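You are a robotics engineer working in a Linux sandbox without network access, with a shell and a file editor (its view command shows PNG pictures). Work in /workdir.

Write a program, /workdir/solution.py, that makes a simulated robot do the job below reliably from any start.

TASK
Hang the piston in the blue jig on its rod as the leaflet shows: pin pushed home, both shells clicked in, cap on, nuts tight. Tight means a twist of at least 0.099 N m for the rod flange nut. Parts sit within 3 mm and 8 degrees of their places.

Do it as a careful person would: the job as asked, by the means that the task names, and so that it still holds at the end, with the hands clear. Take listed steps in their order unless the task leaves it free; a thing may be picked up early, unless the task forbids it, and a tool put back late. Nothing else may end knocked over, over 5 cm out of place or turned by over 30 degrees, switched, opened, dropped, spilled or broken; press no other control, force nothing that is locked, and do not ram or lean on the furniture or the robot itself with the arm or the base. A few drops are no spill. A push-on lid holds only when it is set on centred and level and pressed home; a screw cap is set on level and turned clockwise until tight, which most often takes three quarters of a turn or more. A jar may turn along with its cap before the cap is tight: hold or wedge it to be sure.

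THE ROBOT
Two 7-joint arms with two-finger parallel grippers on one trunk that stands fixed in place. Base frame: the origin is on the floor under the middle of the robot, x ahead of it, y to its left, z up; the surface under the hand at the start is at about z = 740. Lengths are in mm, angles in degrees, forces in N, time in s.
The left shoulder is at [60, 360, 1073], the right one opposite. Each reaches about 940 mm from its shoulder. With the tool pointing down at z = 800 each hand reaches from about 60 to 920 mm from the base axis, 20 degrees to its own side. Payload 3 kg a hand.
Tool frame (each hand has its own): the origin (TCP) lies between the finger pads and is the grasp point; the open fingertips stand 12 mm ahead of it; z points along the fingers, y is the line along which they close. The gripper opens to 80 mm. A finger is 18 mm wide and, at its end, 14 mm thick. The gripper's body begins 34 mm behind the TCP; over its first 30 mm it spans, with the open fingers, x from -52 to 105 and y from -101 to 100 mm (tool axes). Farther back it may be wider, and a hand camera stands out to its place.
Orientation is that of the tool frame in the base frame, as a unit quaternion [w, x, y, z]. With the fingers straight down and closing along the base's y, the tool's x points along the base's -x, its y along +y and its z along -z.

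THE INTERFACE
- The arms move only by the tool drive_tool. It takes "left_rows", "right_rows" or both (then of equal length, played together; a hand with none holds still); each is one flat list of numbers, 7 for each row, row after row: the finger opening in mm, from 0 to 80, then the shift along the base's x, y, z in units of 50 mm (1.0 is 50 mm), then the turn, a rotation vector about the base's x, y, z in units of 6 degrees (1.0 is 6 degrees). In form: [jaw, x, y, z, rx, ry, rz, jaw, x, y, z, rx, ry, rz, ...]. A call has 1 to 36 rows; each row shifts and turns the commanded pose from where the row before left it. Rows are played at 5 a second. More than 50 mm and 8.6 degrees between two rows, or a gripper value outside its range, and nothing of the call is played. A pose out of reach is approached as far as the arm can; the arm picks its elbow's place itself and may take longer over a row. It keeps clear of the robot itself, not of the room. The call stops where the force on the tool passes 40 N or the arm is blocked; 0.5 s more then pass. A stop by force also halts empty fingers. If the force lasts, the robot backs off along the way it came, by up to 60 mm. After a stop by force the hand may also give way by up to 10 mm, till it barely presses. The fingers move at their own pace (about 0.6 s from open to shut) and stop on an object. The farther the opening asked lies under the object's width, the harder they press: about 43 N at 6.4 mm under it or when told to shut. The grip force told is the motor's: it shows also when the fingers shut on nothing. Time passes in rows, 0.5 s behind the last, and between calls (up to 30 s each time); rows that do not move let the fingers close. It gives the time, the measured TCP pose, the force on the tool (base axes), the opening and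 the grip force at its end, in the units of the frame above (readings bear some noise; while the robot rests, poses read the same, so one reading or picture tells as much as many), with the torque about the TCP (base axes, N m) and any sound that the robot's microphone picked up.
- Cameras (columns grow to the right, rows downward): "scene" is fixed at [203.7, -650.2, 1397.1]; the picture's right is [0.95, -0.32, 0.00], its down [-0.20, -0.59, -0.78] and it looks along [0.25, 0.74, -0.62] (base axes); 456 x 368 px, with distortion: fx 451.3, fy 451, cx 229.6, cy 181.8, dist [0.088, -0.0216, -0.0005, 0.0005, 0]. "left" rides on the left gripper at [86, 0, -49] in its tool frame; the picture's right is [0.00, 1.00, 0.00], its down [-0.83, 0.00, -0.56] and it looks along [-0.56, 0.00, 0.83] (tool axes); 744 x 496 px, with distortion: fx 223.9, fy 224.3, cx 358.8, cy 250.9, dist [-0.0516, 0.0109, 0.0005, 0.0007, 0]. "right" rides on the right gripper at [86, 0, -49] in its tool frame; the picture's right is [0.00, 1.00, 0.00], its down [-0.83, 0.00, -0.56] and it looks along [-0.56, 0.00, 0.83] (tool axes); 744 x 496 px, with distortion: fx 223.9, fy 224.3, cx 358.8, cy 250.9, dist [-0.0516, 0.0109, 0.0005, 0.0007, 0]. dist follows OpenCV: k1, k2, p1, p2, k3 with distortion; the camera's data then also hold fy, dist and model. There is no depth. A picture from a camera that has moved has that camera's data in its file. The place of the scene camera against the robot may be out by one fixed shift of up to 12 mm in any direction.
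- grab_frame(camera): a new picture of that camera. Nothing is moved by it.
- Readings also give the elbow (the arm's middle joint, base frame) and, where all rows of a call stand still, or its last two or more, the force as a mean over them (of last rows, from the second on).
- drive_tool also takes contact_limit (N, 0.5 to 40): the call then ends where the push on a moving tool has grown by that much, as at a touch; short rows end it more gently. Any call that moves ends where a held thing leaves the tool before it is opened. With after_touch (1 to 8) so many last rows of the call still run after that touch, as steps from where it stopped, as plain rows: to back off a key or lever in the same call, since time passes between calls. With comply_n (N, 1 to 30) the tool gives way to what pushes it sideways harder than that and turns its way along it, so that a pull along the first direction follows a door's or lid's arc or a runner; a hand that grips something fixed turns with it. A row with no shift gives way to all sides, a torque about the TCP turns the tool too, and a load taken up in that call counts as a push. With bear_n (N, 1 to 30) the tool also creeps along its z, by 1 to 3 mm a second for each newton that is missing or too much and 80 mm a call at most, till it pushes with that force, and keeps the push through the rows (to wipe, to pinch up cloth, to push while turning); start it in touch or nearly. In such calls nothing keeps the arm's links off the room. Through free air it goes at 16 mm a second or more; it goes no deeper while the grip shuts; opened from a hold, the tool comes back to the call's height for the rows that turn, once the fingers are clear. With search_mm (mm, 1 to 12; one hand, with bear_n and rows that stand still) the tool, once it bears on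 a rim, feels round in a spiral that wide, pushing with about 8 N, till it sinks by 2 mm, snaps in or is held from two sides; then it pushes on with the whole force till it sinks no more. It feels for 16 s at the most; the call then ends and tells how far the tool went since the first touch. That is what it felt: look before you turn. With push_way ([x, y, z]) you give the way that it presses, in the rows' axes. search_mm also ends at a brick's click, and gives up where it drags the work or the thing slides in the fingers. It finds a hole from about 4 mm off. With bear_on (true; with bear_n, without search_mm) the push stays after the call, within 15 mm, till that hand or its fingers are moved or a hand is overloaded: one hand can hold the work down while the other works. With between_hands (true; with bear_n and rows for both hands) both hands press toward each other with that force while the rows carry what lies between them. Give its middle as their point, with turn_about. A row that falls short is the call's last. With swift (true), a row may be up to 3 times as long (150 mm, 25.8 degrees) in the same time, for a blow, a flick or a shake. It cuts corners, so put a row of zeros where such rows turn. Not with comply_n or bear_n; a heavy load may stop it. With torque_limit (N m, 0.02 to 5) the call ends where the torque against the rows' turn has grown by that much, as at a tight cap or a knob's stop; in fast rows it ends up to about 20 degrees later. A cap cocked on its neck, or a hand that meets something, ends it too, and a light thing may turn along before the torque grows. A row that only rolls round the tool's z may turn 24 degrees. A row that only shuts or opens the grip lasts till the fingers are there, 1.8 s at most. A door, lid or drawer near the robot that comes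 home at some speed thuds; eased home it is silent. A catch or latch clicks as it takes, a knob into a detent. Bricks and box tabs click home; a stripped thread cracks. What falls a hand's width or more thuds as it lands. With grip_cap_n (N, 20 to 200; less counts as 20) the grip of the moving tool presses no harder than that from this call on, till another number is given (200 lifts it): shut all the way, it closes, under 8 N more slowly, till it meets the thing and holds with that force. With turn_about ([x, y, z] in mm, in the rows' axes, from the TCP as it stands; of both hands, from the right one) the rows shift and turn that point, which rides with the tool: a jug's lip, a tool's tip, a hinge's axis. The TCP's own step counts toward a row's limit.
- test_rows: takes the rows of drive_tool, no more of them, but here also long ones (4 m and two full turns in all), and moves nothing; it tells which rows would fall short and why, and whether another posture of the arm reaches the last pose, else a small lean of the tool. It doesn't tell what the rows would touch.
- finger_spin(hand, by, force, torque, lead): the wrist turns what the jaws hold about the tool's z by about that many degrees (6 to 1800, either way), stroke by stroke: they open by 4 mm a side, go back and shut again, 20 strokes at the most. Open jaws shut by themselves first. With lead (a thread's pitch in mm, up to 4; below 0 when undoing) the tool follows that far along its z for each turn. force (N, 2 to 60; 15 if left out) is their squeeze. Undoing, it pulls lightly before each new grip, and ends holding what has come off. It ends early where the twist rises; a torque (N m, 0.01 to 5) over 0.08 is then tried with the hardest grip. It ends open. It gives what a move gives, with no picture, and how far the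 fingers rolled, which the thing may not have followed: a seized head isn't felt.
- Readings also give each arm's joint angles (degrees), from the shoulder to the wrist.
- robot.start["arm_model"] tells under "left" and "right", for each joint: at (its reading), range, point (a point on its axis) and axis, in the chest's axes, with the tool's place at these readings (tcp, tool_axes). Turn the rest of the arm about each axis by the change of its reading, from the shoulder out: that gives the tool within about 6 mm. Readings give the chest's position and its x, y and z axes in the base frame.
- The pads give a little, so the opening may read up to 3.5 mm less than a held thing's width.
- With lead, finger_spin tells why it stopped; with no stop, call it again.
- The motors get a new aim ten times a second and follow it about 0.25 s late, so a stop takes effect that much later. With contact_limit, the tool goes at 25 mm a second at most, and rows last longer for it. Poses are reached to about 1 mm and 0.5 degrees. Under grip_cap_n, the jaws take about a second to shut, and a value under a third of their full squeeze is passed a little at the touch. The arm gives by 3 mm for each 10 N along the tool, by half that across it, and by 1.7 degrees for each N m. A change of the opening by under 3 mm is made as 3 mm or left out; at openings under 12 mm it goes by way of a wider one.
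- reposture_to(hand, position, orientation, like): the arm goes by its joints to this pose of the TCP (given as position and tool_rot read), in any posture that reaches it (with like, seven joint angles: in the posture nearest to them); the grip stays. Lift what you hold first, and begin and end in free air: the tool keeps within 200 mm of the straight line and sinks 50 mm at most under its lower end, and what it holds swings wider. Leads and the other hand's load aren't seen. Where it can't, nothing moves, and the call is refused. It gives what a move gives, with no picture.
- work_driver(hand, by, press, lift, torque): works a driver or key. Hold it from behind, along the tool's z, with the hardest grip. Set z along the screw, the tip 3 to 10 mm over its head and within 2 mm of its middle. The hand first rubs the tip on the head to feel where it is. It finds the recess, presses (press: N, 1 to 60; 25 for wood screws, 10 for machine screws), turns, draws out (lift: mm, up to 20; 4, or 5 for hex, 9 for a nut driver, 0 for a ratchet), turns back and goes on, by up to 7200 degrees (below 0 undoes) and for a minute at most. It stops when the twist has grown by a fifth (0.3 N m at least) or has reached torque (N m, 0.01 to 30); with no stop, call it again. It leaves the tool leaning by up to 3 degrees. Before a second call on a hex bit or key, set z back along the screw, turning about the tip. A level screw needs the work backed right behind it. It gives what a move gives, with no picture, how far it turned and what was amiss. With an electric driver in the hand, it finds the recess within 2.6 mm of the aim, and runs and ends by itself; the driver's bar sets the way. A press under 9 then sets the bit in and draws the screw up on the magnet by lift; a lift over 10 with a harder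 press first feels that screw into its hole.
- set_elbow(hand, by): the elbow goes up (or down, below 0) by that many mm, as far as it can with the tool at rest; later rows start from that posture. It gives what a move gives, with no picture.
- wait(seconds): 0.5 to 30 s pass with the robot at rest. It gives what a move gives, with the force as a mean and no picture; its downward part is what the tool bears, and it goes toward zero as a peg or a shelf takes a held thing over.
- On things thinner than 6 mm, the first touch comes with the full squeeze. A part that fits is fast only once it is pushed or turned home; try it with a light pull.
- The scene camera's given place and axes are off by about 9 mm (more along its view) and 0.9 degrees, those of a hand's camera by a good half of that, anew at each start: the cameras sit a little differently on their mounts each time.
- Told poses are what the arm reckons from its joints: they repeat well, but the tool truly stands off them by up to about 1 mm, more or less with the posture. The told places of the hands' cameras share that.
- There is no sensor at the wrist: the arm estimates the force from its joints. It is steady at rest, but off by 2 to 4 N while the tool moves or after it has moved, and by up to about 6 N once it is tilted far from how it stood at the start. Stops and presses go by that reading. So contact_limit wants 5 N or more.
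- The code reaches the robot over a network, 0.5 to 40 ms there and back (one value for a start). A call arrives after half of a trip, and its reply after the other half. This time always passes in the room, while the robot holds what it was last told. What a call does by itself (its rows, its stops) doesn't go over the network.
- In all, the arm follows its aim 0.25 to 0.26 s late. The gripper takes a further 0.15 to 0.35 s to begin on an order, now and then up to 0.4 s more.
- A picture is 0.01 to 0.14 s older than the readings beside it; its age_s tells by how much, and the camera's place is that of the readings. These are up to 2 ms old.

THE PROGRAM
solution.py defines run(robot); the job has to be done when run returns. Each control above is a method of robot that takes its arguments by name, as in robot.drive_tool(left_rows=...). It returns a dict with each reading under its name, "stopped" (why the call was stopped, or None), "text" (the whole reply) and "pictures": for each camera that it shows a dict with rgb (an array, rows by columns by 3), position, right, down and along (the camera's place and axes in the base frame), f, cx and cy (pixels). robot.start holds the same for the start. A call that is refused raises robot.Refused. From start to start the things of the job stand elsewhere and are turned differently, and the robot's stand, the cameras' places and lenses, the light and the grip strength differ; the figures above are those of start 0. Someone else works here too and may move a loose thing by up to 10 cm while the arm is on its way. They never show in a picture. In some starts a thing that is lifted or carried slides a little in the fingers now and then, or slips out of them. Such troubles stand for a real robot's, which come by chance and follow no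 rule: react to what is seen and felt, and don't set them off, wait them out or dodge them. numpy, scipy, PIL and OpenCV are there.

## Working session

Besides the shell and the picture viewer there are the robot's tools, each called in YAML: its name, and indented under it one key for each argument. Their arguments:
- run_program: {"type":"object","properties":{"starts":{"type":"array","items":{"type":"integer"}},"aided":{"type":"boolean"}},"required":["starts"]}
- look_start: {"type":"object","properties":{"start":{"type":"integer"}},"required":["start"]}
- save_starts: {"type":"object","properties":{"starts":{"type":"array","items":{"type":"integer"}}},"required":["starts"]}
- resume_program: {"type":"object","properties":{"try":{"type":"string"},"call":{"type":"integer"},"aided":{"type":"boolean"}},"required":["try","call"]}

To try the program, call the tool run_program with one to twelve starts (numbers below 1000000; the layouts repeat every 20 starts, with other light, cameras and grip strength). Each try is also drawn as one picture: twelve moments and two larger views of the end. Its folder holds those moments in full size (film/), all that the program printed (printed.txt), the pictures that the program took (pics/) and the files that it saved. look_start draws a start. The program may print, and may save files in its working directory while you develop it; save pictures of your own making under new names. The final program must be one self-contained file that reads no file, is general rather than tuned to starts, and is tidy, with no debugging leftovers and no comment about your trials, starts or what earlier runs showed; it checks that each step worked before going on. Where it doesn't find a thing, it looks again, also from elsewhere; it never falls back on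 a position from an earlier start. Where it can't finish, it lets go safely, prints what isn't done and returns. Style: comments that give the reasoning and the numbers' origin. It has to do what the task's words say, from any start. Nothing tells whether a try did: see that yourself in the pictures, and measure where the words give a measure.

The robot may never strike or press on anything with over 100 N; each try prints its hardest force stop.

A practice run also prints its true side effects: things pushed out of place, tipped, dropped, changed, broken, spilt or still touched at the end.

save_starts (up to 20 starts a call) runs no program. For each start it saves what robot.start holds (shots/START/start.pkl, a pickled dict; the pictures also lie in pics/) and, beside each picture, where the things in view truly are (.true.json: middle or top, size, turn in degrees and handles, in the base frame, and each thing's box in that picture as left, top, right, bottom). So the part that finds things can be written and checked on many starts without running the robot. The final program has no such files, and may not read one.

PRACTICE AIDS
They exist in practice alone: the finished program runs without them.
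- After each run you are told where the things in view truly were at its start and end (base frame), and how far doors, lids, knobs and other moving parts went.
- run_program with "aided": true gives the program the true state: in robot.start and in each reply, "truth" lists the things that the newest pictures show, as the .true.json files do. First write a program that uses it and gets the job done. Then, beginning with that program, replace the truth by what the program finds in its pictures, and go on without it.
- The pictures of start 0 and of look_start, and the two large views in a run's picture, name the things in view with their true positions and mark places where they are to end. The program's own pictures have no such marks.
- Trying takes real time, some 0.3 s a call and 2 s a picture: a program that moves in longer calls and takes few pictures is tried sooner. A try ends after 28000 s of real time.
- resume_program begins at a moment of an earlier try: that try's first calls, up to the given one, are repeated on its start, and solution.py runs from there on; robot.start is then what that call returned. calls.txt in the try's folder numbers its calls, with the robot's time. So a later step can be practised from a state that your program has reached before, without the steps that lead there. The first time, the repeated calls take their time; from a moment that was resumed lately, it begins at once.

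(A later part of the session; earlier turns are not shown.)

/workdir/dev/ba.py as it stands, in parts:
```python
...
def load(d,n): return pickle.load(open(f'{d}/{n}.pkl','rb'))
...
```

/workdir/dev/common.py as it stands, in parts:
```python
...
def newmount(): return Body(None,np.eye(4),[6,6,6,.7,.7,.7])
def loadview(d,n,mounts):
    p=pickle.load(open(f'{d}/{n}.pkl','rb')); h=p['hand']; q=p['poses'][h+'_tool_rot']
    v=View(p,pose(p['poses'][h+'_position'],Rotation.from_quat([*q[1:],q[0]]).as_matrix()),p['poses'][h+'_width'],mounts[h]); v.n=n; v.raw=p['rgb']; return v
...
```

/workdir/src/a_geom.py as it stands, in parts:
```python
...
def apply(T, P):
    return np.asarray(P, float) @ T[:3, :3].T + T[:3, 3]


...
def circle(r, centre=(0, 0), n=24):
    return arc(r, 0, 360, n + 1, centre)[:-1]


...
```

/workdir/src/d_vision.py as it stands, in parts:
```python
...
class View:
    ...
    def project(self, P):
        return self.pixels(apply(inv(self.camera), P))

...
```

```bash
cd /workdir && cat src/d_vision.py dev/common.py dev/lib1.py dev/mk.sh dev/show.py dev/t_cal.py dev/e5.py
```

```text
# ---------------------------------------------------------------------------------------------
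# Pictures, and fitting the solids' edges to them
# ---------------------------------------------------------------------------------------------


class View:
    """One picture of a hand camera. The mount's error (shared, 4 x 4) is applied on use."""

    def __init__(self, picture, tool, opening, mount):
        axes = np.array([picture[k] for k in ("right", "down", "along")], float).T
        self.told = pose(picture["position"], squared(axes))
        self.tool, self.opening, self.mount = tool, opening, mount
        self.focal = np.array([picture["f"], picture.get("fy", picture["f"])])
        self.middle = np.array([picture["cx"], picture["cy"]])
        self.dist = np.array(picture.get("dist", np.zeros(5)), float)
        rgb = picture["rgb"].astype(np.float32)
        # A common brightness, so that one scale of edge strength serves every exposure.
        self.rgb = cv2.GaussianBlur(rgb * (125 / max(np.percentile(rgb, 75), 30)), (0, 0), 0.6)
        self.size = np.array(rgb.shape[1::-1])
        self.hand = hand_solid(opening)
        self.clear = None

    @property
    def camera(self):
        return self.told @ self.mount.T

    def pixels(self, X):
        """Where points in the camera's frame appear."""
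        z = np.maximum(X[..., 2], 1e-3)
        x, y = np.clip(X[..., 0] / z, -3, 3), np.clip(X[..., 1] / z, -3, 3)
        k1, k2, p1, p2, k3 = self.dist
        r = x * x + y * y
        g = 1 + r * (k1 + r * (k2 + r * k3))
        bent = np.stack([x * g + 2 * p1 * x * y + p2 * (r + 2 * x * x),
                         y * g + p1 * (r + 2 * y * y) + 2 * p2 * x * y], -1)
        return bent * self.focal + self.middle

    def project(self, P):
        return self.pixels(apply(inv(self.camera), P))

    def inside(self, uv, margin=5):
        return ((uv > margin) & (uv < self.size - 1 - margin)).all(-1)

    def sample(self, uv, image=None):
        uv = uv.astype(np.float32)
        return cv2.remap(self.rgb if image is None else image, uv[..., 0], uv[..., 1],
                         cv2.INTER_LINEAR, borderMode=cv2.BORDER_REPLICATE)

    def edge_near(self, uv, normal, reach):
        """Offset along the normal and strength of the likeliest edge within reach pixels."""
        at = np.arange(-reach - 1, reach + 1.01, 0.5)
        line = uv[:, None] + at[:, None] * normal[:, None]
        aside = (normal[:, ::-1] * (1, -1))[:, None]
        profile = sum(self.sample(line + k * aside) for k in (-1, 0, 1)) / 3
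        slope = norm(profile[:, 2:] - profile[:, :-2])
        left, mid, right = slope[:, :-2], slope[:, 1:-1], slope[:, 2:]
        merit = ((mid > left) & (mid >= right)) * np.sqrt(mid)
        merit = merit * np.exp(-(at[2:-2] / reach) ** 2)
        best = np.arange(len(uv)), merit.argmax(1)
        a, b, c = left[best], mid[best], right[best]
        offset = at[2:-2][best[1]] + 0.25 * (a - c) / np.minimum(a - 2 * b + c, -1e-6)
        return np.clip(offset, -reach, reach), b * (merit[best] > 0)


class Body:
    """A pose to be fitted, with a solid that shows it.

    The prior says how far it is expected from `home`: three shifts and three turns in the axes
    `frame` (a rotation, default the base's), about the point `pivot` of the solid. None fixes it.
    A held body's pose is in the frame of the tool of the view at hand.
    """

    def __init__(self, solid, T, prior=None, frame=np.eye(3), pivot=(0, 0, 0), held=False):
        self.solid, self.T, self.home, self.held = solid, T.copy(), T.copy(), held
        self.prior = None if prior is None else np.array(prior, float)
        self.frame, self.pivot = frame[:3, :3], np.array(pivot, float)
        self.score, self.seen, self.spread = 0.0, 0, np.zeros((6, 6))

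    def placed(self, view):
        return view.tool @ self.T if self.held else self.T

    def offset(self):
        moved = apply(self.T, self.pivot) - apply(self.home, self.pivot)
        turned = turn_of(self.T[:3, :3] @ self.home[:3, :3].T)
        return np.r_[moved @ self.frame, turned @ self.frame]

    def step(self, d):
        centre = apply(self.T, self.pivot)
        self.T = pose(centre + self.frame @ d[:3], turn(self.frame @ d[3:])) @ pose(-centre) @ self.T


def edge_points(body, view, others, spacing=1.6):
    """The body's edge points (and directions) in its own frame that this view should show."""
    T, eye = body.placed(view), view.camera[:3, 3]
    own_eye, solid = apply(inv(T), eye), body.solid
    step = spacing * norm(own_eye - solid.a.mean(0)) / view.focal[0]
    i, share = solid.outline(own_eye, step)
    P, along = solid.at(i, share), unit(solid.b[i] - solid.a[i])
    W = apply(T, P)
    keep = view.inside(view.project(W))
    # An edge that points at the eye is only a dot in the picture.
    keep &= np.abs((along * unit(own_eye - P)).sum(1)) < 0.96
    screens = [(b.solid, b.placed(view)) for b in others if b is not body]
    if solid.prisms:
        screens.append((view.hand, view.tool))
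    for screen, at in screens:
        j = np.flatnonzero(keep)
        back = inv(at)
        keep[j] = ~screen.hides(apply(back, W[j]), apply(back, eye))
    return P[keep], along[keep]


def match_edges(body, view, others, reach):
    """Edge points of the body with the picture's edges nearest to them."""
    P, along = edge_points(body, view, others)
    if len(P) < 3:
        return None
    T = body.placed(view)
    uv = view.project(apply(T, P))
    normal = unit(view.project(apply(T, P + 0.1 * along)) - uv)[:, ::-1] * (1, -1)
    offset, strength = view.edge_near(uv, normal, reach)
    # Grain gives slopes of about 2 a pixel; from 14 on an edge counts in full.
    return P, uv + normal * offset[:, None], normal, np.clip((strength - 2.5) / 11.5, 0, 1)


def fit(bodies, views, reaches=(5, 3, 2, 1.5), screens=(), mounts=()):
    """Move the bodies (and camera mounts) till their edges lie on the pictures' edges.

    Leaves in each body its score (the share of its edge found within a pixel), how many edge
    points were in view, and its covariance.
    """
    free = [b for b in (*bodies, *mounts) if b.prior is not None]
    slot = {id(b): slice(6 * k, 6 * k + 6) for k, b in enumerate(free)}
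    everything = (*bodies, *screens)
    for reach in reaches:
        matches = [(b, v, m) for b in bodies for v in views
                   for m in [match_edges(b, v, everything, reach)] if m]
        for _ in range(3):
            H, g = np.zeros((6 * len(free),) * 2), np.zeros(6 * len(free))
            for b in bodies:
                b.score, b.seen = 0.0, 0
            for b, v, (P, uv, normal, weight) in matches:
                T, camera = b.placed(v), v.camera
                W = apply(T, P)
                X = apply(inv(camera), W)
                now = v.pixels(X)
                miss = ((now - uv) * normal).sum(1)
                slope = np.stack([((v.pixels(X + d) - now) * normal).sum(1)
                                  for d in np.eye(3) * 0.05], 1) / 0.05
                b.score += float((weight * np.exp(-(miss / 0.9) ** 2)).sum())
                b.seen += len(P)
                J = np.zeros((len(P), len(g)))
                world = slope @ camera[:3, :3].T
                if id(b) in slot:
                    axes = v.tool[:3, :3] @ b.frame if b.held else b.frame
                    lever = np.radians(np.cross(W - apply(T, b.pivot), world))
                    J[:, slot[id(b)]] = np.c_[world @ axes, lever @ axes]
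                if id(v.mount) in slot:
                    axes = v.mount.T[:3, :3].T
                    lever = np.radians(np.cross(X, slope))
                    J[:, slot[id(v.mount)]] = -np.c_[slope @ axes, lever @ axes]
                # Neighbouring points err together, so each counts as if good to a pixel only.
                w = weight / (1 + (miss / (0.3 * reach)) ** 2)
                H += (J.T * w) @ J
                g += J.T @ (w * miss)
            for b in free:
                s = slot[id(b)]
                H[s, s] += np.diag(b.prior ** -2)
                g[s] += b.offset() / b.prior ** 2
            spread = np.linalg.inv(H)
            for b in free:
                s = slot[id(b)]
                b.step(-(spread @ g)[s])
                b.spread = spread[s, s]
    for b in bodies:
        b.score /= max(b.seen, 1)
    return bodies[0]


class Lines(Solid):
    """Bare edges that hide nothing."""

    def __init__(self, ends):
        self.prisms = ()
        self.a, self.b = np.array(ends, float).transpose(1, 0, 2)
        self.n1 = self.n2 = np.zeros_like(self.a)
import sys,pickle,glob,json,time,os
G={}
def build(*extra):
    fs=sorted(glob.glob('/workdir/src/*.py'))
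    return ''.join(open(f).read() for f in fs)
for f in sorted(glob.glob('/workdir/src/*.py')): exec(compile(open(f).read(),f,'exec'),globals())
np.set_printoptions(suppress=True,precision=2,linewidth=170)
def newmount(): return Body(None,np.eye(4),[6,6,6,.7,.7,.7])
def loadview(d,n,mounts):
    p=pickle.load(open(f'{d}/{n}.pkl','rb')); h=p['hand']; q=p['poses'][h+'_tool_rot']
    v=View(p,pose(p['poses'][h+'_position'],Rotation.from_quat([*q[1:],q[0]]).as_matrix()),p['poses'][h+'_width'],mounts[h]); v.n=n; v.raw=p['rgb']; return v
def truth(s):
    T={}
    for c in ['scene','right','left']:
        for t in json.load(open(f'/workdir/shots/{s%20}/pics/000_{c}.true.json'))['things']: T.setdefault((t['name'],tuple(t['centre'])),t)
    return list(T.values())
def draw(items,cols=3,size=(500,400),out='/workdir/dev/v.png',gain=1.3,maxs=7):
    # items: (view, bodies[, title])
    ims=[]
    for it in items:
        v,bs=it[:2]
        uvs=[v.project(apply(b.placed(v),edge_points(b,v,bs,2.0)[0])) for b in bs]
        uv=np.vstack([u for u in uvs]+[np.zeros((0,2))])
        if len(uv)==0: uv=np.array([[0,0],v.size])
        c=(uv.max(0)+uv.min(0))/2; s=min(maxs,(np.array(size)/((uv.max(0)-uv.min(0))*1.15+10)).min())
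        M=np.array([[-s,0,size[0]/2+s*c[0]],[0,-s,size[1]/2+s*c[1]]])
        im=cv2.warpAffine(np.clip(v.rgb[:,:,::-1]*gain,0,255).astype(np.uint8),M,size,flags=cv2.INTER_CUBIC)
        for u,col in zip(uvs,[(0,255,0),(0,0,255),(255,255,0),(255,0,255),(0,255,255)]*5):
            for q in u@M[:,:2].T+M[:,2]: cv2.rectangle(im,(int(round(q[0])),int(round(q[1]))),(int(round(q[0]))+(s>3),int(round(q[1]))+(s>3)),col,-1)
        cv2.putText(im,str(it[2]) if len(it)>2 else getattr(v,'n',''),(4,14),0,0.5,(0,255,255)); ims.append(im)
    while len(ims)%cols: ims.append(ims[0]*0)
    cv2.imwrite(out,np.vstack([np.hstack(ims[i:i+cols]) for i in range(0,len(ims),cols)]))

import pickle
LOG=open('log.txt','w')
def log(*a): print(*a,file=LOG,flush=True)
DOWN=ry(180)
def flat(rows): return [float(x) for r in rows for x in r]
class Bot:
    def __init__(s,robot):
        s.r=robot; s.last=robot.start; s.jaw={h:min(80,robot.start[h+'_width']) for h in('left','right')}
        s.aim={h:s.T(h) for h in('left','right')}
        s.ch={h:Chain(ARM[h],shift(0,0,1073)) for h in('left','right')}
    def T(s,h):
        q=s.last[h+'_tool_rot']; return pose(s.last[h+'_position'],Rotation.from_quat([*q[1:],q[0]]).as_matrix())
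    def n(s): return ''
    def q(s,h): return np.array(s.last[h+'_joint angles'])
    def say(s,h,tag,G=None):
        T=s.T(h); ex={k:v for k,v in s.last.items() if not k.startswith(('left','right','chest','text','pictures','stopped','truth','time','stops so'))}
        log(s.n(),tag,h[0],np.round(T[:3,3],1).tolist(),'' if G is None else 'err %s %.1f'%((T[:3,3]-G[:3,3]).round(1).tolist(),gap(T,G)[1]),'F',s.last[h+'_wrist_force'],'M',s.last[h+'_ft_torque'],'w',s.last[h+'_width'],s.last[h+'_grasp_force'],'J',s.q(h).round().astype(int).tolist(),'t',s.last['time'],(s.last['stopped'] or '')[:60],ex or '')
        if 'truth' in s.last: s.tr=s.last['truth']
    def move(s,h,G,jaw=None,step=30,tn=8,tag='mv',hold=0,**kw):
        T=s.aim[h]
        if jaw is not None: s.jaw[h]=jaw
        d=G[:3,3]-T[:3,3]; w=turn_of(G@inv(T)); n=max(1,int(np.ceil(max(norm(d)/step,norm(w)/tn))))
        rows=[[s.jaw[h],*(d/n/50),*(w/n/6)]]*n+[[s.jaw[h],0,0,0,0,0,0]]*hold
        for i in range(0,len(rows),36):
            s.last=s.r.drive_tool(**{h+'_rows':flat(rows[i:i+36])},**kw)
            if s.last['stopped']: break
        s.aim[h]=s.T(h) if s.last['stopped'] else G
        s.say(h,tag,G)
        if not s.last['stopped'] and gap(s.T(h),G)[0]>1.6 and norm(s.last[h+'_wrist_force'])<7: s.aim[h]=s.T(h)
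        return s.last
    def fine(s,h,G,tag='fine',**kw):
        s.move(h,G,tag=tag,**kw)
        for k in range(3):
            d,a=gap(s.T(h),G)
            if d<0.9 and a<0.4 or s.last['stopped']: break
            s.aim[h]=s.T(h); s.move(h,G,tag=' corr')
        return s.last
    def raw(s,h,rows,tag='raw',**kw):
        s.last=s.r.drive_tool(**{h+'_rows':flat(rows)},**kw); s.say(h,tag); s.aim[h]=s.T(h); s.note(); return s.last
    def note(s):
        x=[l for l in s.last['text'].split('\n') if not l.startswith(('left_','right_','chest','time'))]
        if x: log('   TEXT',' | '.join(x)[:600])
    def things(s,*names,cam='scene'):
        r=s.r.grab_frame(camera=cam)
        for t in r.get('truth',[]):
            if any(t['name'].endswith(n) for n in names): log('   TRUE',t['name'],t['centre'],t['yaw'],t['tilt'],t['foot_top_z'],{k:v for k,v in t.items() if k not in('name','centre','yaw','tilt','foot_top_z','size','box')})
    def by(s,h,d,**kw): return s.move(h,shift(*d)@s.aim[h],**kw)
    def grip(s,h,jaw,n=1,**kw):
        s.jaw[h]=jaw; s.last=s.r.drive_tool(**{h+'_rows':[jaw,0,0,0,0,0,0]*n},**kw); s.say(h,'grip'); return s.last
    def ik(s,h,G):
        c=s.ch[h]; seeds=np.array([[a,10,b,120,e,50,f] for a,b in((0,0),(40,-30),(-20,40)) for e in(-70,0,70) for f in(-130,-45,50)],float)
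        q,ok=c.inverse(np.tile(G,(len(seeds),1,1)),seeds); k=np.where(ok,c.strain(q)[0]+0.002*np.abs(q-s.q(h)).sum(1),99)
        return q[k.argmin()],k.min()
    def go(s,h,G,tag='go'):
        q,k=s.ik(h,G); r=Rotation.from_matrix(G[:3,:3]).as_quat()
        s.last=s.r.reposture_to(hand=h,position=G[:3,3].tolist(),orientation=[r[3],*r[:3]],like=q.tolist()); s.aim[h]=G; s.say(h,tag+' '+str(q.round().astype(int).tolist())+' %.2f'%k,G)
    def snap(s,name,h):
        p=s.r.grab_frame(camera=h)['pictures'][h]
        p['poses']={k:s.last[k] for k in s.last if k.endswith(('position','tool_rot','width'))}; p['hand']=h
        pickle.dump(p,open(name+'.pkl','wb'))
def viewpose(t,R,d): return pose(np.array(t,float)-R[:3,:3]@(np.array([86,0,-49])+d*np.array([-0.5635,0,0.8261])),R)
ARM={'left': {'at': [7.12, -14.75, 8.48, 138.85, 2.6, 55.73, 13.84], 'range': [[-164.0, 164.0], [-99.0, 99.0], [-164.0, 164.0], [6.0, 174.0], [-164.0, 164.0], [-33.0, 179.0], [-209.0, 119.0]], 'point': [[60.0, 360.0, 0.0], [60.0, 360.0, 0.0], [-19.8, 370.0, 305.6], [57.0, 348.1, 326.4], [409.3, 257.4, 178.5], [409.3, 257.4, 178.5], [494.8, 236.3, 71.5]], 'axis': [[0.0, 0.0, -1.0], [0.1239, 0.9923, 0.0], [0.2527, -0.0315, -0.967], [0.264, 0.9638, 0.0375], [-0.8027, 0.198, 0.5625], [0.2394, 0.9709, 0.0], [-0.0006, 0.0002, 1.0]], 'slides': [False, False, False, False, False, False, False], 'tcp': [494.9, 236.3, -28.5], 'tool_axes': [[-1.0, 0.0001, -0.0006], [0.0001, 1.0, -0.0002], [0.0006, -0.0002, -1.0]]}, 'right': {'at': [13.81, 12.11, 4.13, 111.53, -1.03, 56.37, 18.41], 'range': [[-164.0, 164.0], [-99.0, 99.0], [-164.0, 164.0], [6.0, 174.0], [-164.0, 164.0], [-33.0, 179.0], [-209.0, 119.0]], 'point': [[60.0, -360.0, 0.0], [60.0, -360.0, 0.0], [124.4, -344.2, 309.0], [201.1, -319.2, 291.7], [548.3, -205.1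, 147.8], [548.3, -205.1, 147.8], [631.8, -177.3, 40.9]], 'axis': [[0.0, 0.0, 1.0], [-0.2387, 0.9711, 0.0], [0.2038, 0.0501, 0.9777], [-0.3064, 0.9518, 0.0151], [0.7902, 0.2632, -0.5535], [-0.3159, 0.9488, 0.0002], [0.0002, 0.0003, -1.0]], 'slides': [False, False, False, False, False, False, False], 'tcp': [631.9, -177.3, -59.1], 'tool_axes': [[-1.0, -0.0001, -0.0002], [-0.0001, 1.0, 0.0003], [0.0002, 0.0003, -1.0]]}}
#!/bin/bash
cd /workdir; cat src/a_geom.py src/b_models.py src/c_kin.py src/d_vision.py dev/lib1.py "$@" > solution.py
import sys,pickle,cv2,numpy as np
# usage: show.py dir scale x0,x1,y0,y1 cols names...
d=sys.argv[1]; sc=float(sys.argv[2]); x0,x1,y0,y1=map(int,sys.argv[3].split(',')); cols=int(sys.argv[4])
ims=[]
for n in sys.argv[5:]:
    if n.endswith('.png'): im=cv2.imread(f'{d}/{n}')
    else: im=pickle.load(open(f'{d}/{n}.pkl','rb'))['rgb'][:,:,::-1]
    im=cv2.resize(np.ascontiguousarray(im[y0:y1,x0:x1][::-1,::-1]),None,fx=sc,fy=sc,interpolation=cv2.INTER_CUBIC)
    cv2.putText(im,n,(4,16),0,0.5,(0,255,255),1); ims.append(im)
while len(ims)%cols: ims.append(ims[0]*0)
cv2.imwrite('/workdir/dev/v.png',np.vstack([np.hstack(ims[i:i+cols]) for i in range(0,len(ims),cols)]))
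from common import *
out={}
for s in (0,1,2,3,4,5,7,8,11,12):
    d=f'runs/006_start{s}'; M={h:newmount() for h in('left','right')}
    P=[t for t in truth(s) if t['name']=='new piston'][0]['centre']
    for h in M:
        vs=[loadview(d,h[0]+str(i),M) for i in range(5)]
        t=time.time()
        jig=Body(JIG,shift(P[0],P[1],740),[10,10,3,.1,.1,1]); pis=Body(PISTON,shift(P[0],P[1],784),[10,10,3,.1,.1,2])
        fit([jig],vs,(14,10,7,5),screens=[pis],mounts=[M[h]])
        pis=Body(PISTON,jig.T@shift(0,0,44),[3,3,3,.1,.1,2])
        fit([jig,pis],vs,(3,2,1.5),mounts=[M[h]])
        rel=np.array([np.r_[(inv(v.tool)@v.told)[:3,3]] for v in vs])
        print(s,h[0],M[h].offset(),'sd',np.sqrt(np.diag(M[h].spread))[:4],'jig',jig.offset()[[0,1,2,5]],'pis',pis.offset()[[0,1,2,5]],'%.2f %.2f %.1fs'%(jig.score,pis.score,time.time()-t),rel.std(0).max().round(2))
        out[s,h]=(M[h].T,jig.T)
pickle.dump(out,open('dev/cal0.pkl','wb'))
def campose(p,yaw,tilt):
    R=rz(yaw)@ry(tilt)@DOWN
    return pose(np.array(p,float)-R[:3,:3]@[86,0,-49],R)
def run(robot):
    b=Bot(robot)
    b.ch={h:Chain(robot.start['arm_model'][h],shift(0,0,1073)) for h in('left','right')}
    P=[t for t in robot.start['truth'] if t['name']=='new piston'][0]['centre']; x,y=P[:2]
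    park={'left':shift(380,380,1080)@DOWN,'right':shift(380,-380,1080)@DOWN}
    b.move('right',park['right'],step=45)
    b.move('left',campose([520,80,1170],0,20),step=45); b.snap('first','left')
    for h,s in(('left',1),('right',-1)):
        o=0 if s>0 else -60
        for n,(dx,dy,z,yaw,tilt) in enumerate([(-110,50,1020,0,20),(-110,200,1020,0,20),(20,210,1020,-60,20),(20,70,1030,-110,25),(-20,110,1020,-30,0)]):
            b.move(h,campose([x+dx,y+s*dy+o,z],s*yaw,tilt),step=45); b.snap(f'{h[0]}{n}',h)
        if s>0: b.move(h,park[h],step=45)
```

View /workdir/start0/pics/000_scene.png

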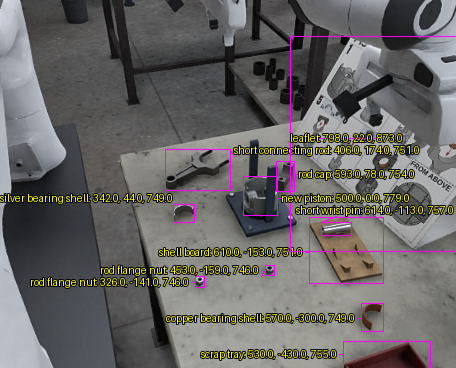

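```bash
cd /workdir && python3 dev/show.py runs/006_start0 0.8 0,744,0,496 3 first l0 l1 l2 l3 l4 r0 r1 r2 && cat dev/t_mos.py && cat shots/0/pics/000_scene.true.json | head -c 2500
```

```text
from common import *
cal=pickle.load(open('dev/cal0.pkl','rb'))
ims=[]
for s in map(int,sys.argv[1:]):
    M={h:newmount() for h in('left','right')}
    for h in M: M[h].T=cal[s,h][0]
    J=cal[s,'left'][1][:3,3]
    X,Y=np.meshgrid(np.arange(380,-330,-1.5),np.arange(420,-620,-1.5),indexing='ij')
    P=np.stack([X+J[0],Y+J[1],X*0+740],-1); st=[]
    for n in [a+str(i) for a in 'lr' for i in range(5)]:
        v=loadview(f'runs/006_start{s}',n,M); uv=v.project(P); im=v.sample(uv)
        ok=v.inside(uv)&(uv[...,1]<300)&(apply(inv(v.camera),P)[...,2]>0); im[~ok]=np.nan; st.append(im)
    im=np.nan_to_num(np.nanmedian(st,0)); im=np.clip(im*1.3,0,255).astype(np.uint8)[:,:,::-1].copy()
    for x in range(-300,400,100): cv2.putText(im,str(x),(0,int((380-x)/1.5)+4),0,0.4,(0,255,255))
    for y in range(-600,500,100): cv2.putText(im,str(y),(int((420-y)/1.5)-8,465),0,0.4,(0,255,255))
    cv2.putText(im,f'{s} {J[:2].round()}',(40,14),0,0.5,(0,255,255)); ims.append(im)
cv2.imwrite('dev/v.png',np.vstack([np.hstack(ims[i:i+2]) for i in range(0,len(ims),2)]))
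{"time_s": 0.0, "things": [{"name": "short connecting rod", "centre": [406.0, 174.0, 751.0], "size": [22.0, 77.0, 164.0], "yaw": -149.0, "tilt": 90, "foot_top_z": [740.0, 762.0], "box": [165, 149, 230, 190]}, {"name": "short wrist pin", "centre": [614.0, -113.0, 757.0], "size": [18.0, 18.0, 56.0], "yaw": -96.0, "tilt": 90, "foot_top_z": [748.0, 766.0], "box": [321, 222, 351, 235]}, {"name": "rod cap", "centre": [593.0, 78.0, 754.0], "size": [22.0, 77.0, 28.0], "yaw": -42.0, "tilt": 0, "foot_top_z": [740.0, 768.0], "box": [276, 161, 294, 191]}, {"name": "copper bearing shell", "centre": [570.0, -300.0, 749.0], "size": [18.0, 45.0, 22.0], "yaw": 143.0, "tilt": 90, "foot_top_z": [740.0, 758.0], "box": [361, 303, 383, 331]}, {"name": "silver bearing shell", "centre": [342.0, 44.0, 749.0], "size": [18.0, 45.0, 22.0], "yaw": 119.0, "tilt": 90, "foot_top_z": [740.0, 758.0], "box": [173, 204, 194, 222]}, {"name": "rod flange nut", "centre": [326.0, -141.0, 746.0], "size": [13.0, 15.0, 12.0], "yaw": -169.0, "tilt": 0, "foot_top_z": [740.0, 752.0], "box": [195, 276, 204, 287]}, {"name": "rod flange nut", "centre": [453.0, -159.0, 746.0], "size": [13.0, 15.0, 12.0], "yaw": -152.0, "tilt": 0, "foot_top_z": [740.0, 752.0], "box": [265, 265, 274, 275]}, {"name": "shell board", "centre": [610.0, -153.0, 751.0], "size": [80.0, 150.0, 22.0], "yaw": 174.0, "tilt": 0, "foot_top_z": [740.0, 762.0], "box": [309, 217, 383, 283]}, {"name": "leaflet", "centre": [798.0, 22.0, 873.0], "size": [420.0, 193.0, 265.0], "yaw": -82.0, "tilt": 0, "foot_top_z": [740.0, 1005.0], "box": [290, 36, 462, 251]}, {"name": "new piston", "centre": [500.0, 0.0, 779.0], "size": [72.0, 72.0, 54.0], "yaw": -180.0, "tilt": 0, "foot_top_z": [752.0, 806.0], "box": [243, 176, 277, 215]}, {"name": "scrap tray", "centre":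 [530.0, -430.0, 755.0], "size": [120.0, 110.0, 30.0], "yaw": -90.0, "tilt": 0, "foot_top_z": [740.0, 770.0], "box": [343, 341, 430, 372]}]}
```

View /workdir/dev/v.png

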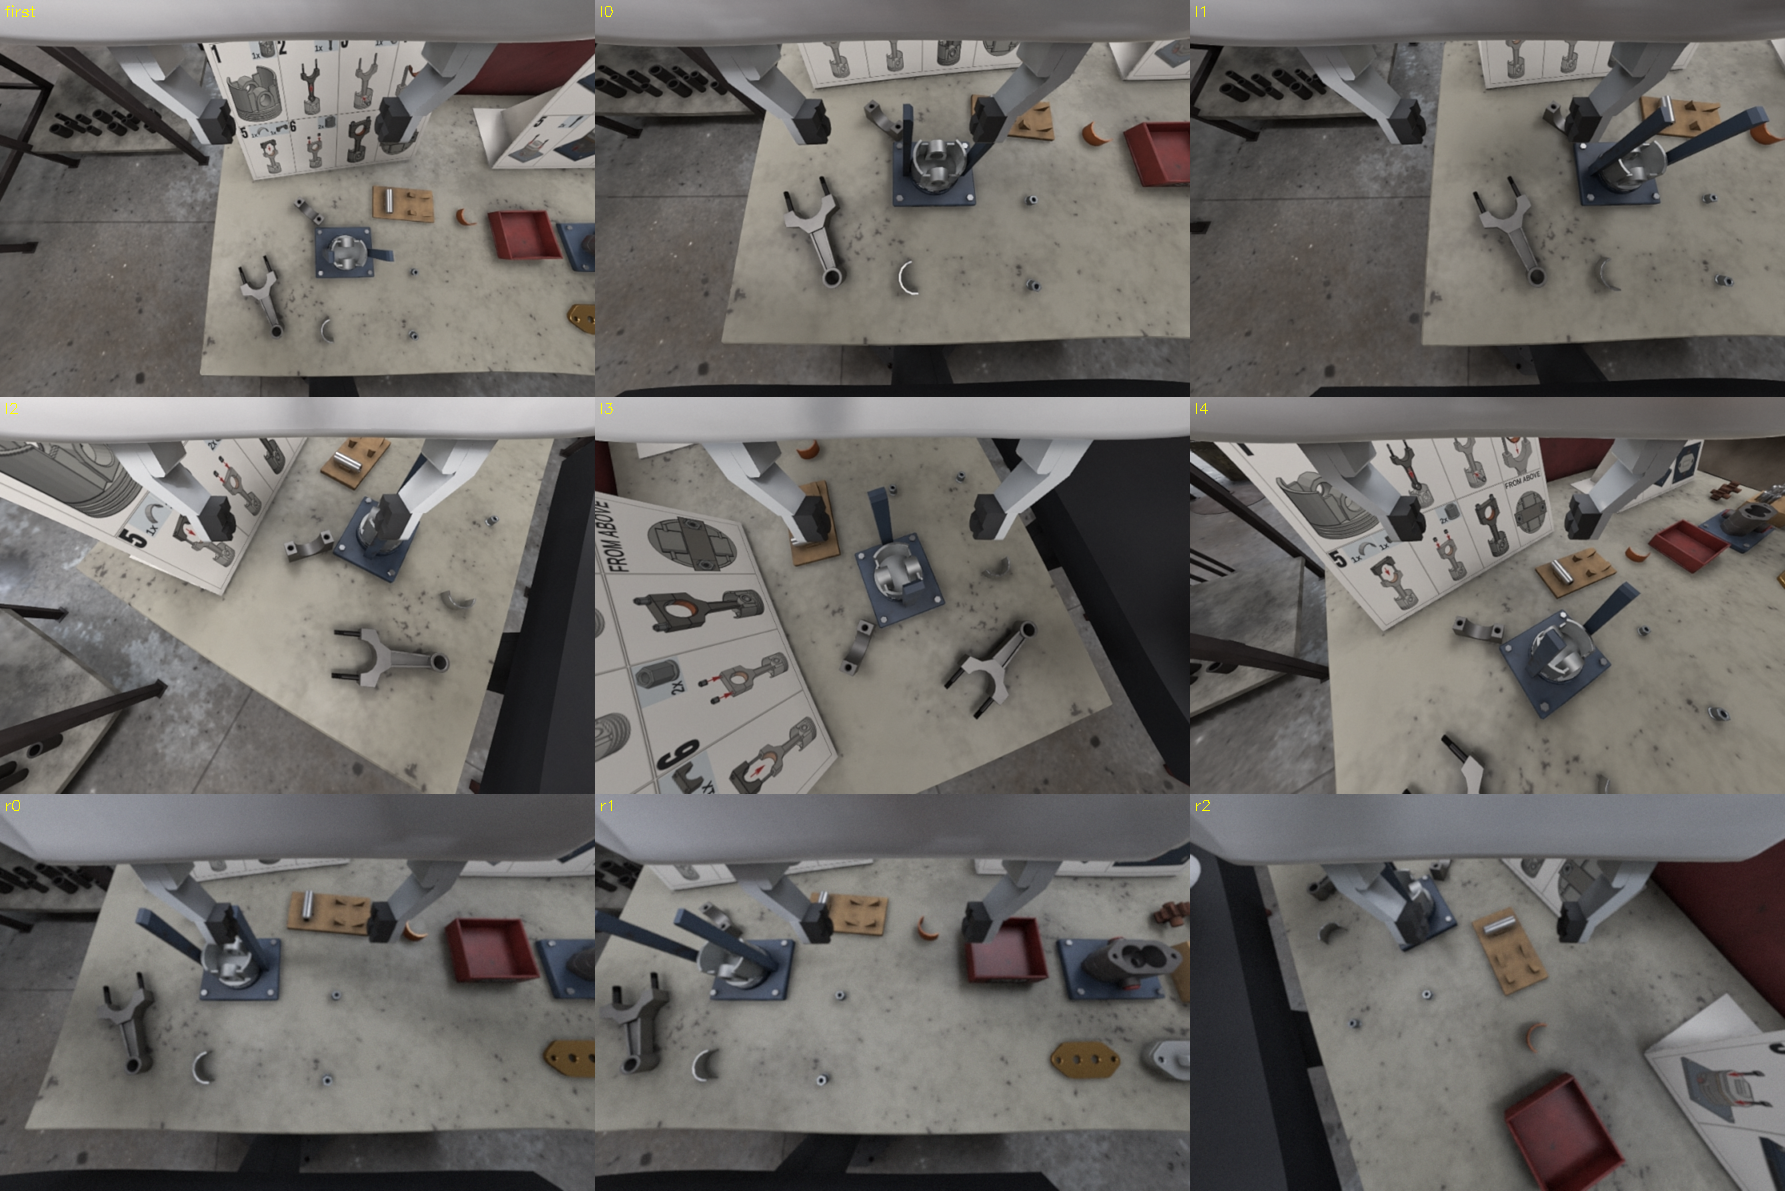

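```bash
cd /workdir && cat > dev/t_pad.py <<'E'
from common import *
cal=pickle.load(open('dev/cal0.pkl','rb'))
ims=[]
for s,n in ((0,'l0'),(0,'r1'),(4,'l2')):
    M={h:newmount() for h in('left','right')}
    for h in M: M[h].T=cal[s,h][0]
    v=loadview(f'runs/006_start{s}',n,M)
    row=[]
    for sg in(1,-1):
        c=v.project(apply(v.tool,[0,sg*48,-3])); S=6
        A=np.array([[-S,0,400+S*c[0]],[0,-S,280+S*c[1]]])
        im=cv2.warpAffine(np.clip(255*(v.rgb[:,:,::-1]/200)**.7,0,255).astype(np.uint8),A,(800,560),flags=cv2.INTER_CUBIC)
        for x in(-8.75,8.75):
            for y,z in((0,12.2),(0,-6),(13.6,12.2),(14.4,-6),(25.5,-22)):
                q=A[:,:2]@v.project(apply(v.tool,[x,sg*(v.opening/2+y),z]))+A[:,2]
                cv2.circle(im,tuple(q.round().astype(int)),2,(0,255,0) if x>0 else (0,0,255),-1)
        row.append(im)
    ims.append(np.hstack(row))
cv2.imwrite('dev/v.png',np.vstack(ims))
E
python3 dev/t_pad.py; python3 dev/t_cal.py
```

```text
0 l [-0.85  3.7  -0.3  -0.04  0.09  0.59] sd [0.16 0.2  0.2  0.04] jig [ 0.63 -0.03 -0.01  0.03] pis [ 0.18 -0.04 -0.21 -0.21] 0.74 0.64 0.3s 0.21
0 r [ -3.49   6.59 -11.     0.54   0.49   0.02] sd [0.25 0.27 0.28 0.05] jig [ 0.72  0.03  0.68 -0.03] pis [ 1.42 -0.44 -3.05  0.21] 0.58 0.53 0.3s 0.47
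1 l [ -1.83  -2.21 -11.14   0.12  -0.51   0.06] sd [0.17 0.2  0.2  0.04] jig [ 0.46 -0.02 -0.44  0.06] pis [ 0.3  -0.1  -0.65 -0.25] 0.74 0.67 0.3s 0.2
1 r [ 1.82  2.19 12.39  0.48 -0.15  0.41] sd [0.17 0.19 0.21 0.04] jig [ 1.33 -0.87 -1.74 -0.11] pis [ 0.51  0.18 -0.85  0.08] 0.67 0.70 0.3s 0.38
2 l [-1.19 -5.84 -0.95  0.08 -0.38  0.23] sd [0.17 0.2  0.23 0.04] jig [-0.07 -0.1  -0.45 -0.17] pis [ 0.32  0.05 -0.84 -0.08] 0.60 0.58 0.3s 0.18
2 r [-4.08 -2.17 10.74  0.31 -0.08 -0.06] sd [0.23 0.27 0.25 0.05] jig [-0.69 -1.33 -1.21  0.1 ] pis [-0.05 -0.78  2.69  0.12] 0.59 0.56 0.3s 0.5
3 l [ 2.48  5.16 11.41 -0.04 -0.06  0.04] sd [0.14 0.17 0.18 0.04] jig [ 1.15  1.23 -3.06  0.25] pis [ 0.2   0.07 -0.29 -0.23] 0.70 0.66 0.3s 0.27
3 r [-0.74  4.66 -8.42  0.47 -0.13  0.45] sd [0.22 0.24 0.24 0.05] jig [-0.11  0.37 -0.13 -0.04] pis [ 0.92  0.27 -4.23  0.11] 0.69 0.68 0.3s 0.25
4 l [-5.08  0.19 -6.59 -0.09  0.13  0.13] sd [0.18 0.24 0.53 0.05] jig [0.24 0.14 1.36 0.05] pis [ 0.22 -0.01  0.02 -0.18] 0.70 0.60 0.3s 0.24
4 r [-7.24 -0.4   4.53 -0.19  0.2  -0.26] sd [0.19 0.22 0.24 0.04] jig [ 0.37 -0.19 -0.8   0.01] pis [ 0.7  -0.16 -0.97  0.16] 0.59 0.55 0.3s 0.44
5 l [-3.21  5.89  6.93 -0.52  0.14 -0.64] sd [0.25 0.22 0.26 0.05] jig [ 2.49  0.34 -6.27  0.3 ] pis [-1.07  0.08 -0.74 -0.09] 0.54 0.49 0.3s 0.23
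5 r [ 3.16 -5.55  4.9  -0.05 -0.47  0.48] sd [0.19 0.2  0.23 0.04] jig [-0.47  0.04 -2.92 -0.09] pis [ 0.2   0.72 -2.06 -0.03] 0.71 0.71 0.3s 0.35
7 l [  1.84   2.7  -12.9    0.28  -0.72  -0.44] sd [0.18 0.21 0.21 0.04] jig [ 0.11 -0.07 -0.23 -0.03] pis [ 0.22 -0.2  -0.68 -0.11] 0.74 0.70 0.3s 0.2
7 r [ 0.85  1.21  4.33  0.8   0.12 -0.  ] sd [0.18 0.19 0.22 0.04] jig [ 1.26  0.14 -1.01  0.05] pis [ 0.4   0.04 -0.93  0.18] 0.68 0.70 0.3s 0.42
8 l [ 4.47  3.72  3.   -0.34 -0.54 -0.04] sd [0.14 0.19 0.19 0.04] jig [-0.04 -0.42 -2.48 -0.08] pis [-0.05 -0.22 -0.56 -0.14] 0.74 0.70 0.3s 0.23
8 r [ 2.68  4.37 -2.81  0.23  0.07 -0.06] sd [0.2  0.22 0.24 0.04] jig [-1.08  0.39 -1.04  0.  ] pis [ 0.18  0.35 -1.25  0.39] 0.67 0.70 0.3s 0.47
11 l [-3.81  0.78 -7.17  0.08  0.06 -0.2 ] sd [0.19 0.23 0.23 0.05] jig [ 0.15  0.6   4.27 -0.27] pis [0.47 0.1  0.93 0.15] 0.59 0.47 0.3s 0.27
11 r [-2.39  0.91 -1.76 -0.47 -0.18  0.09] sd [0.2  0.21 0.23 0.04] jig [ 0.03  1.22 -0.1   0.  ] pis [ 0.22  0.52 -1.56  0.13] 0.71 0.71 0.3s 0.4
12 l [ -4.2    1.35 -10.62  -0.14   0.48   0.03] sd [0.17 0.19 0.2  0.04] jig [ 0.73 -0.44  0.44  0.07] pis [ 0.27 -0.2  -0.92  0.01] 0.76 0.70 0.3s 0.24
12 r [ 5.19  1.7   3.31 -0.19 -0.62 -0.33] sd [0.2  0.2  0.23 0.04] jig [-0.37 -1.11  1.24 -0.1 ] pis [ 0.39 -0.01 -0.96  0.27] 0.66 0.69 0.3s 0.4
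```

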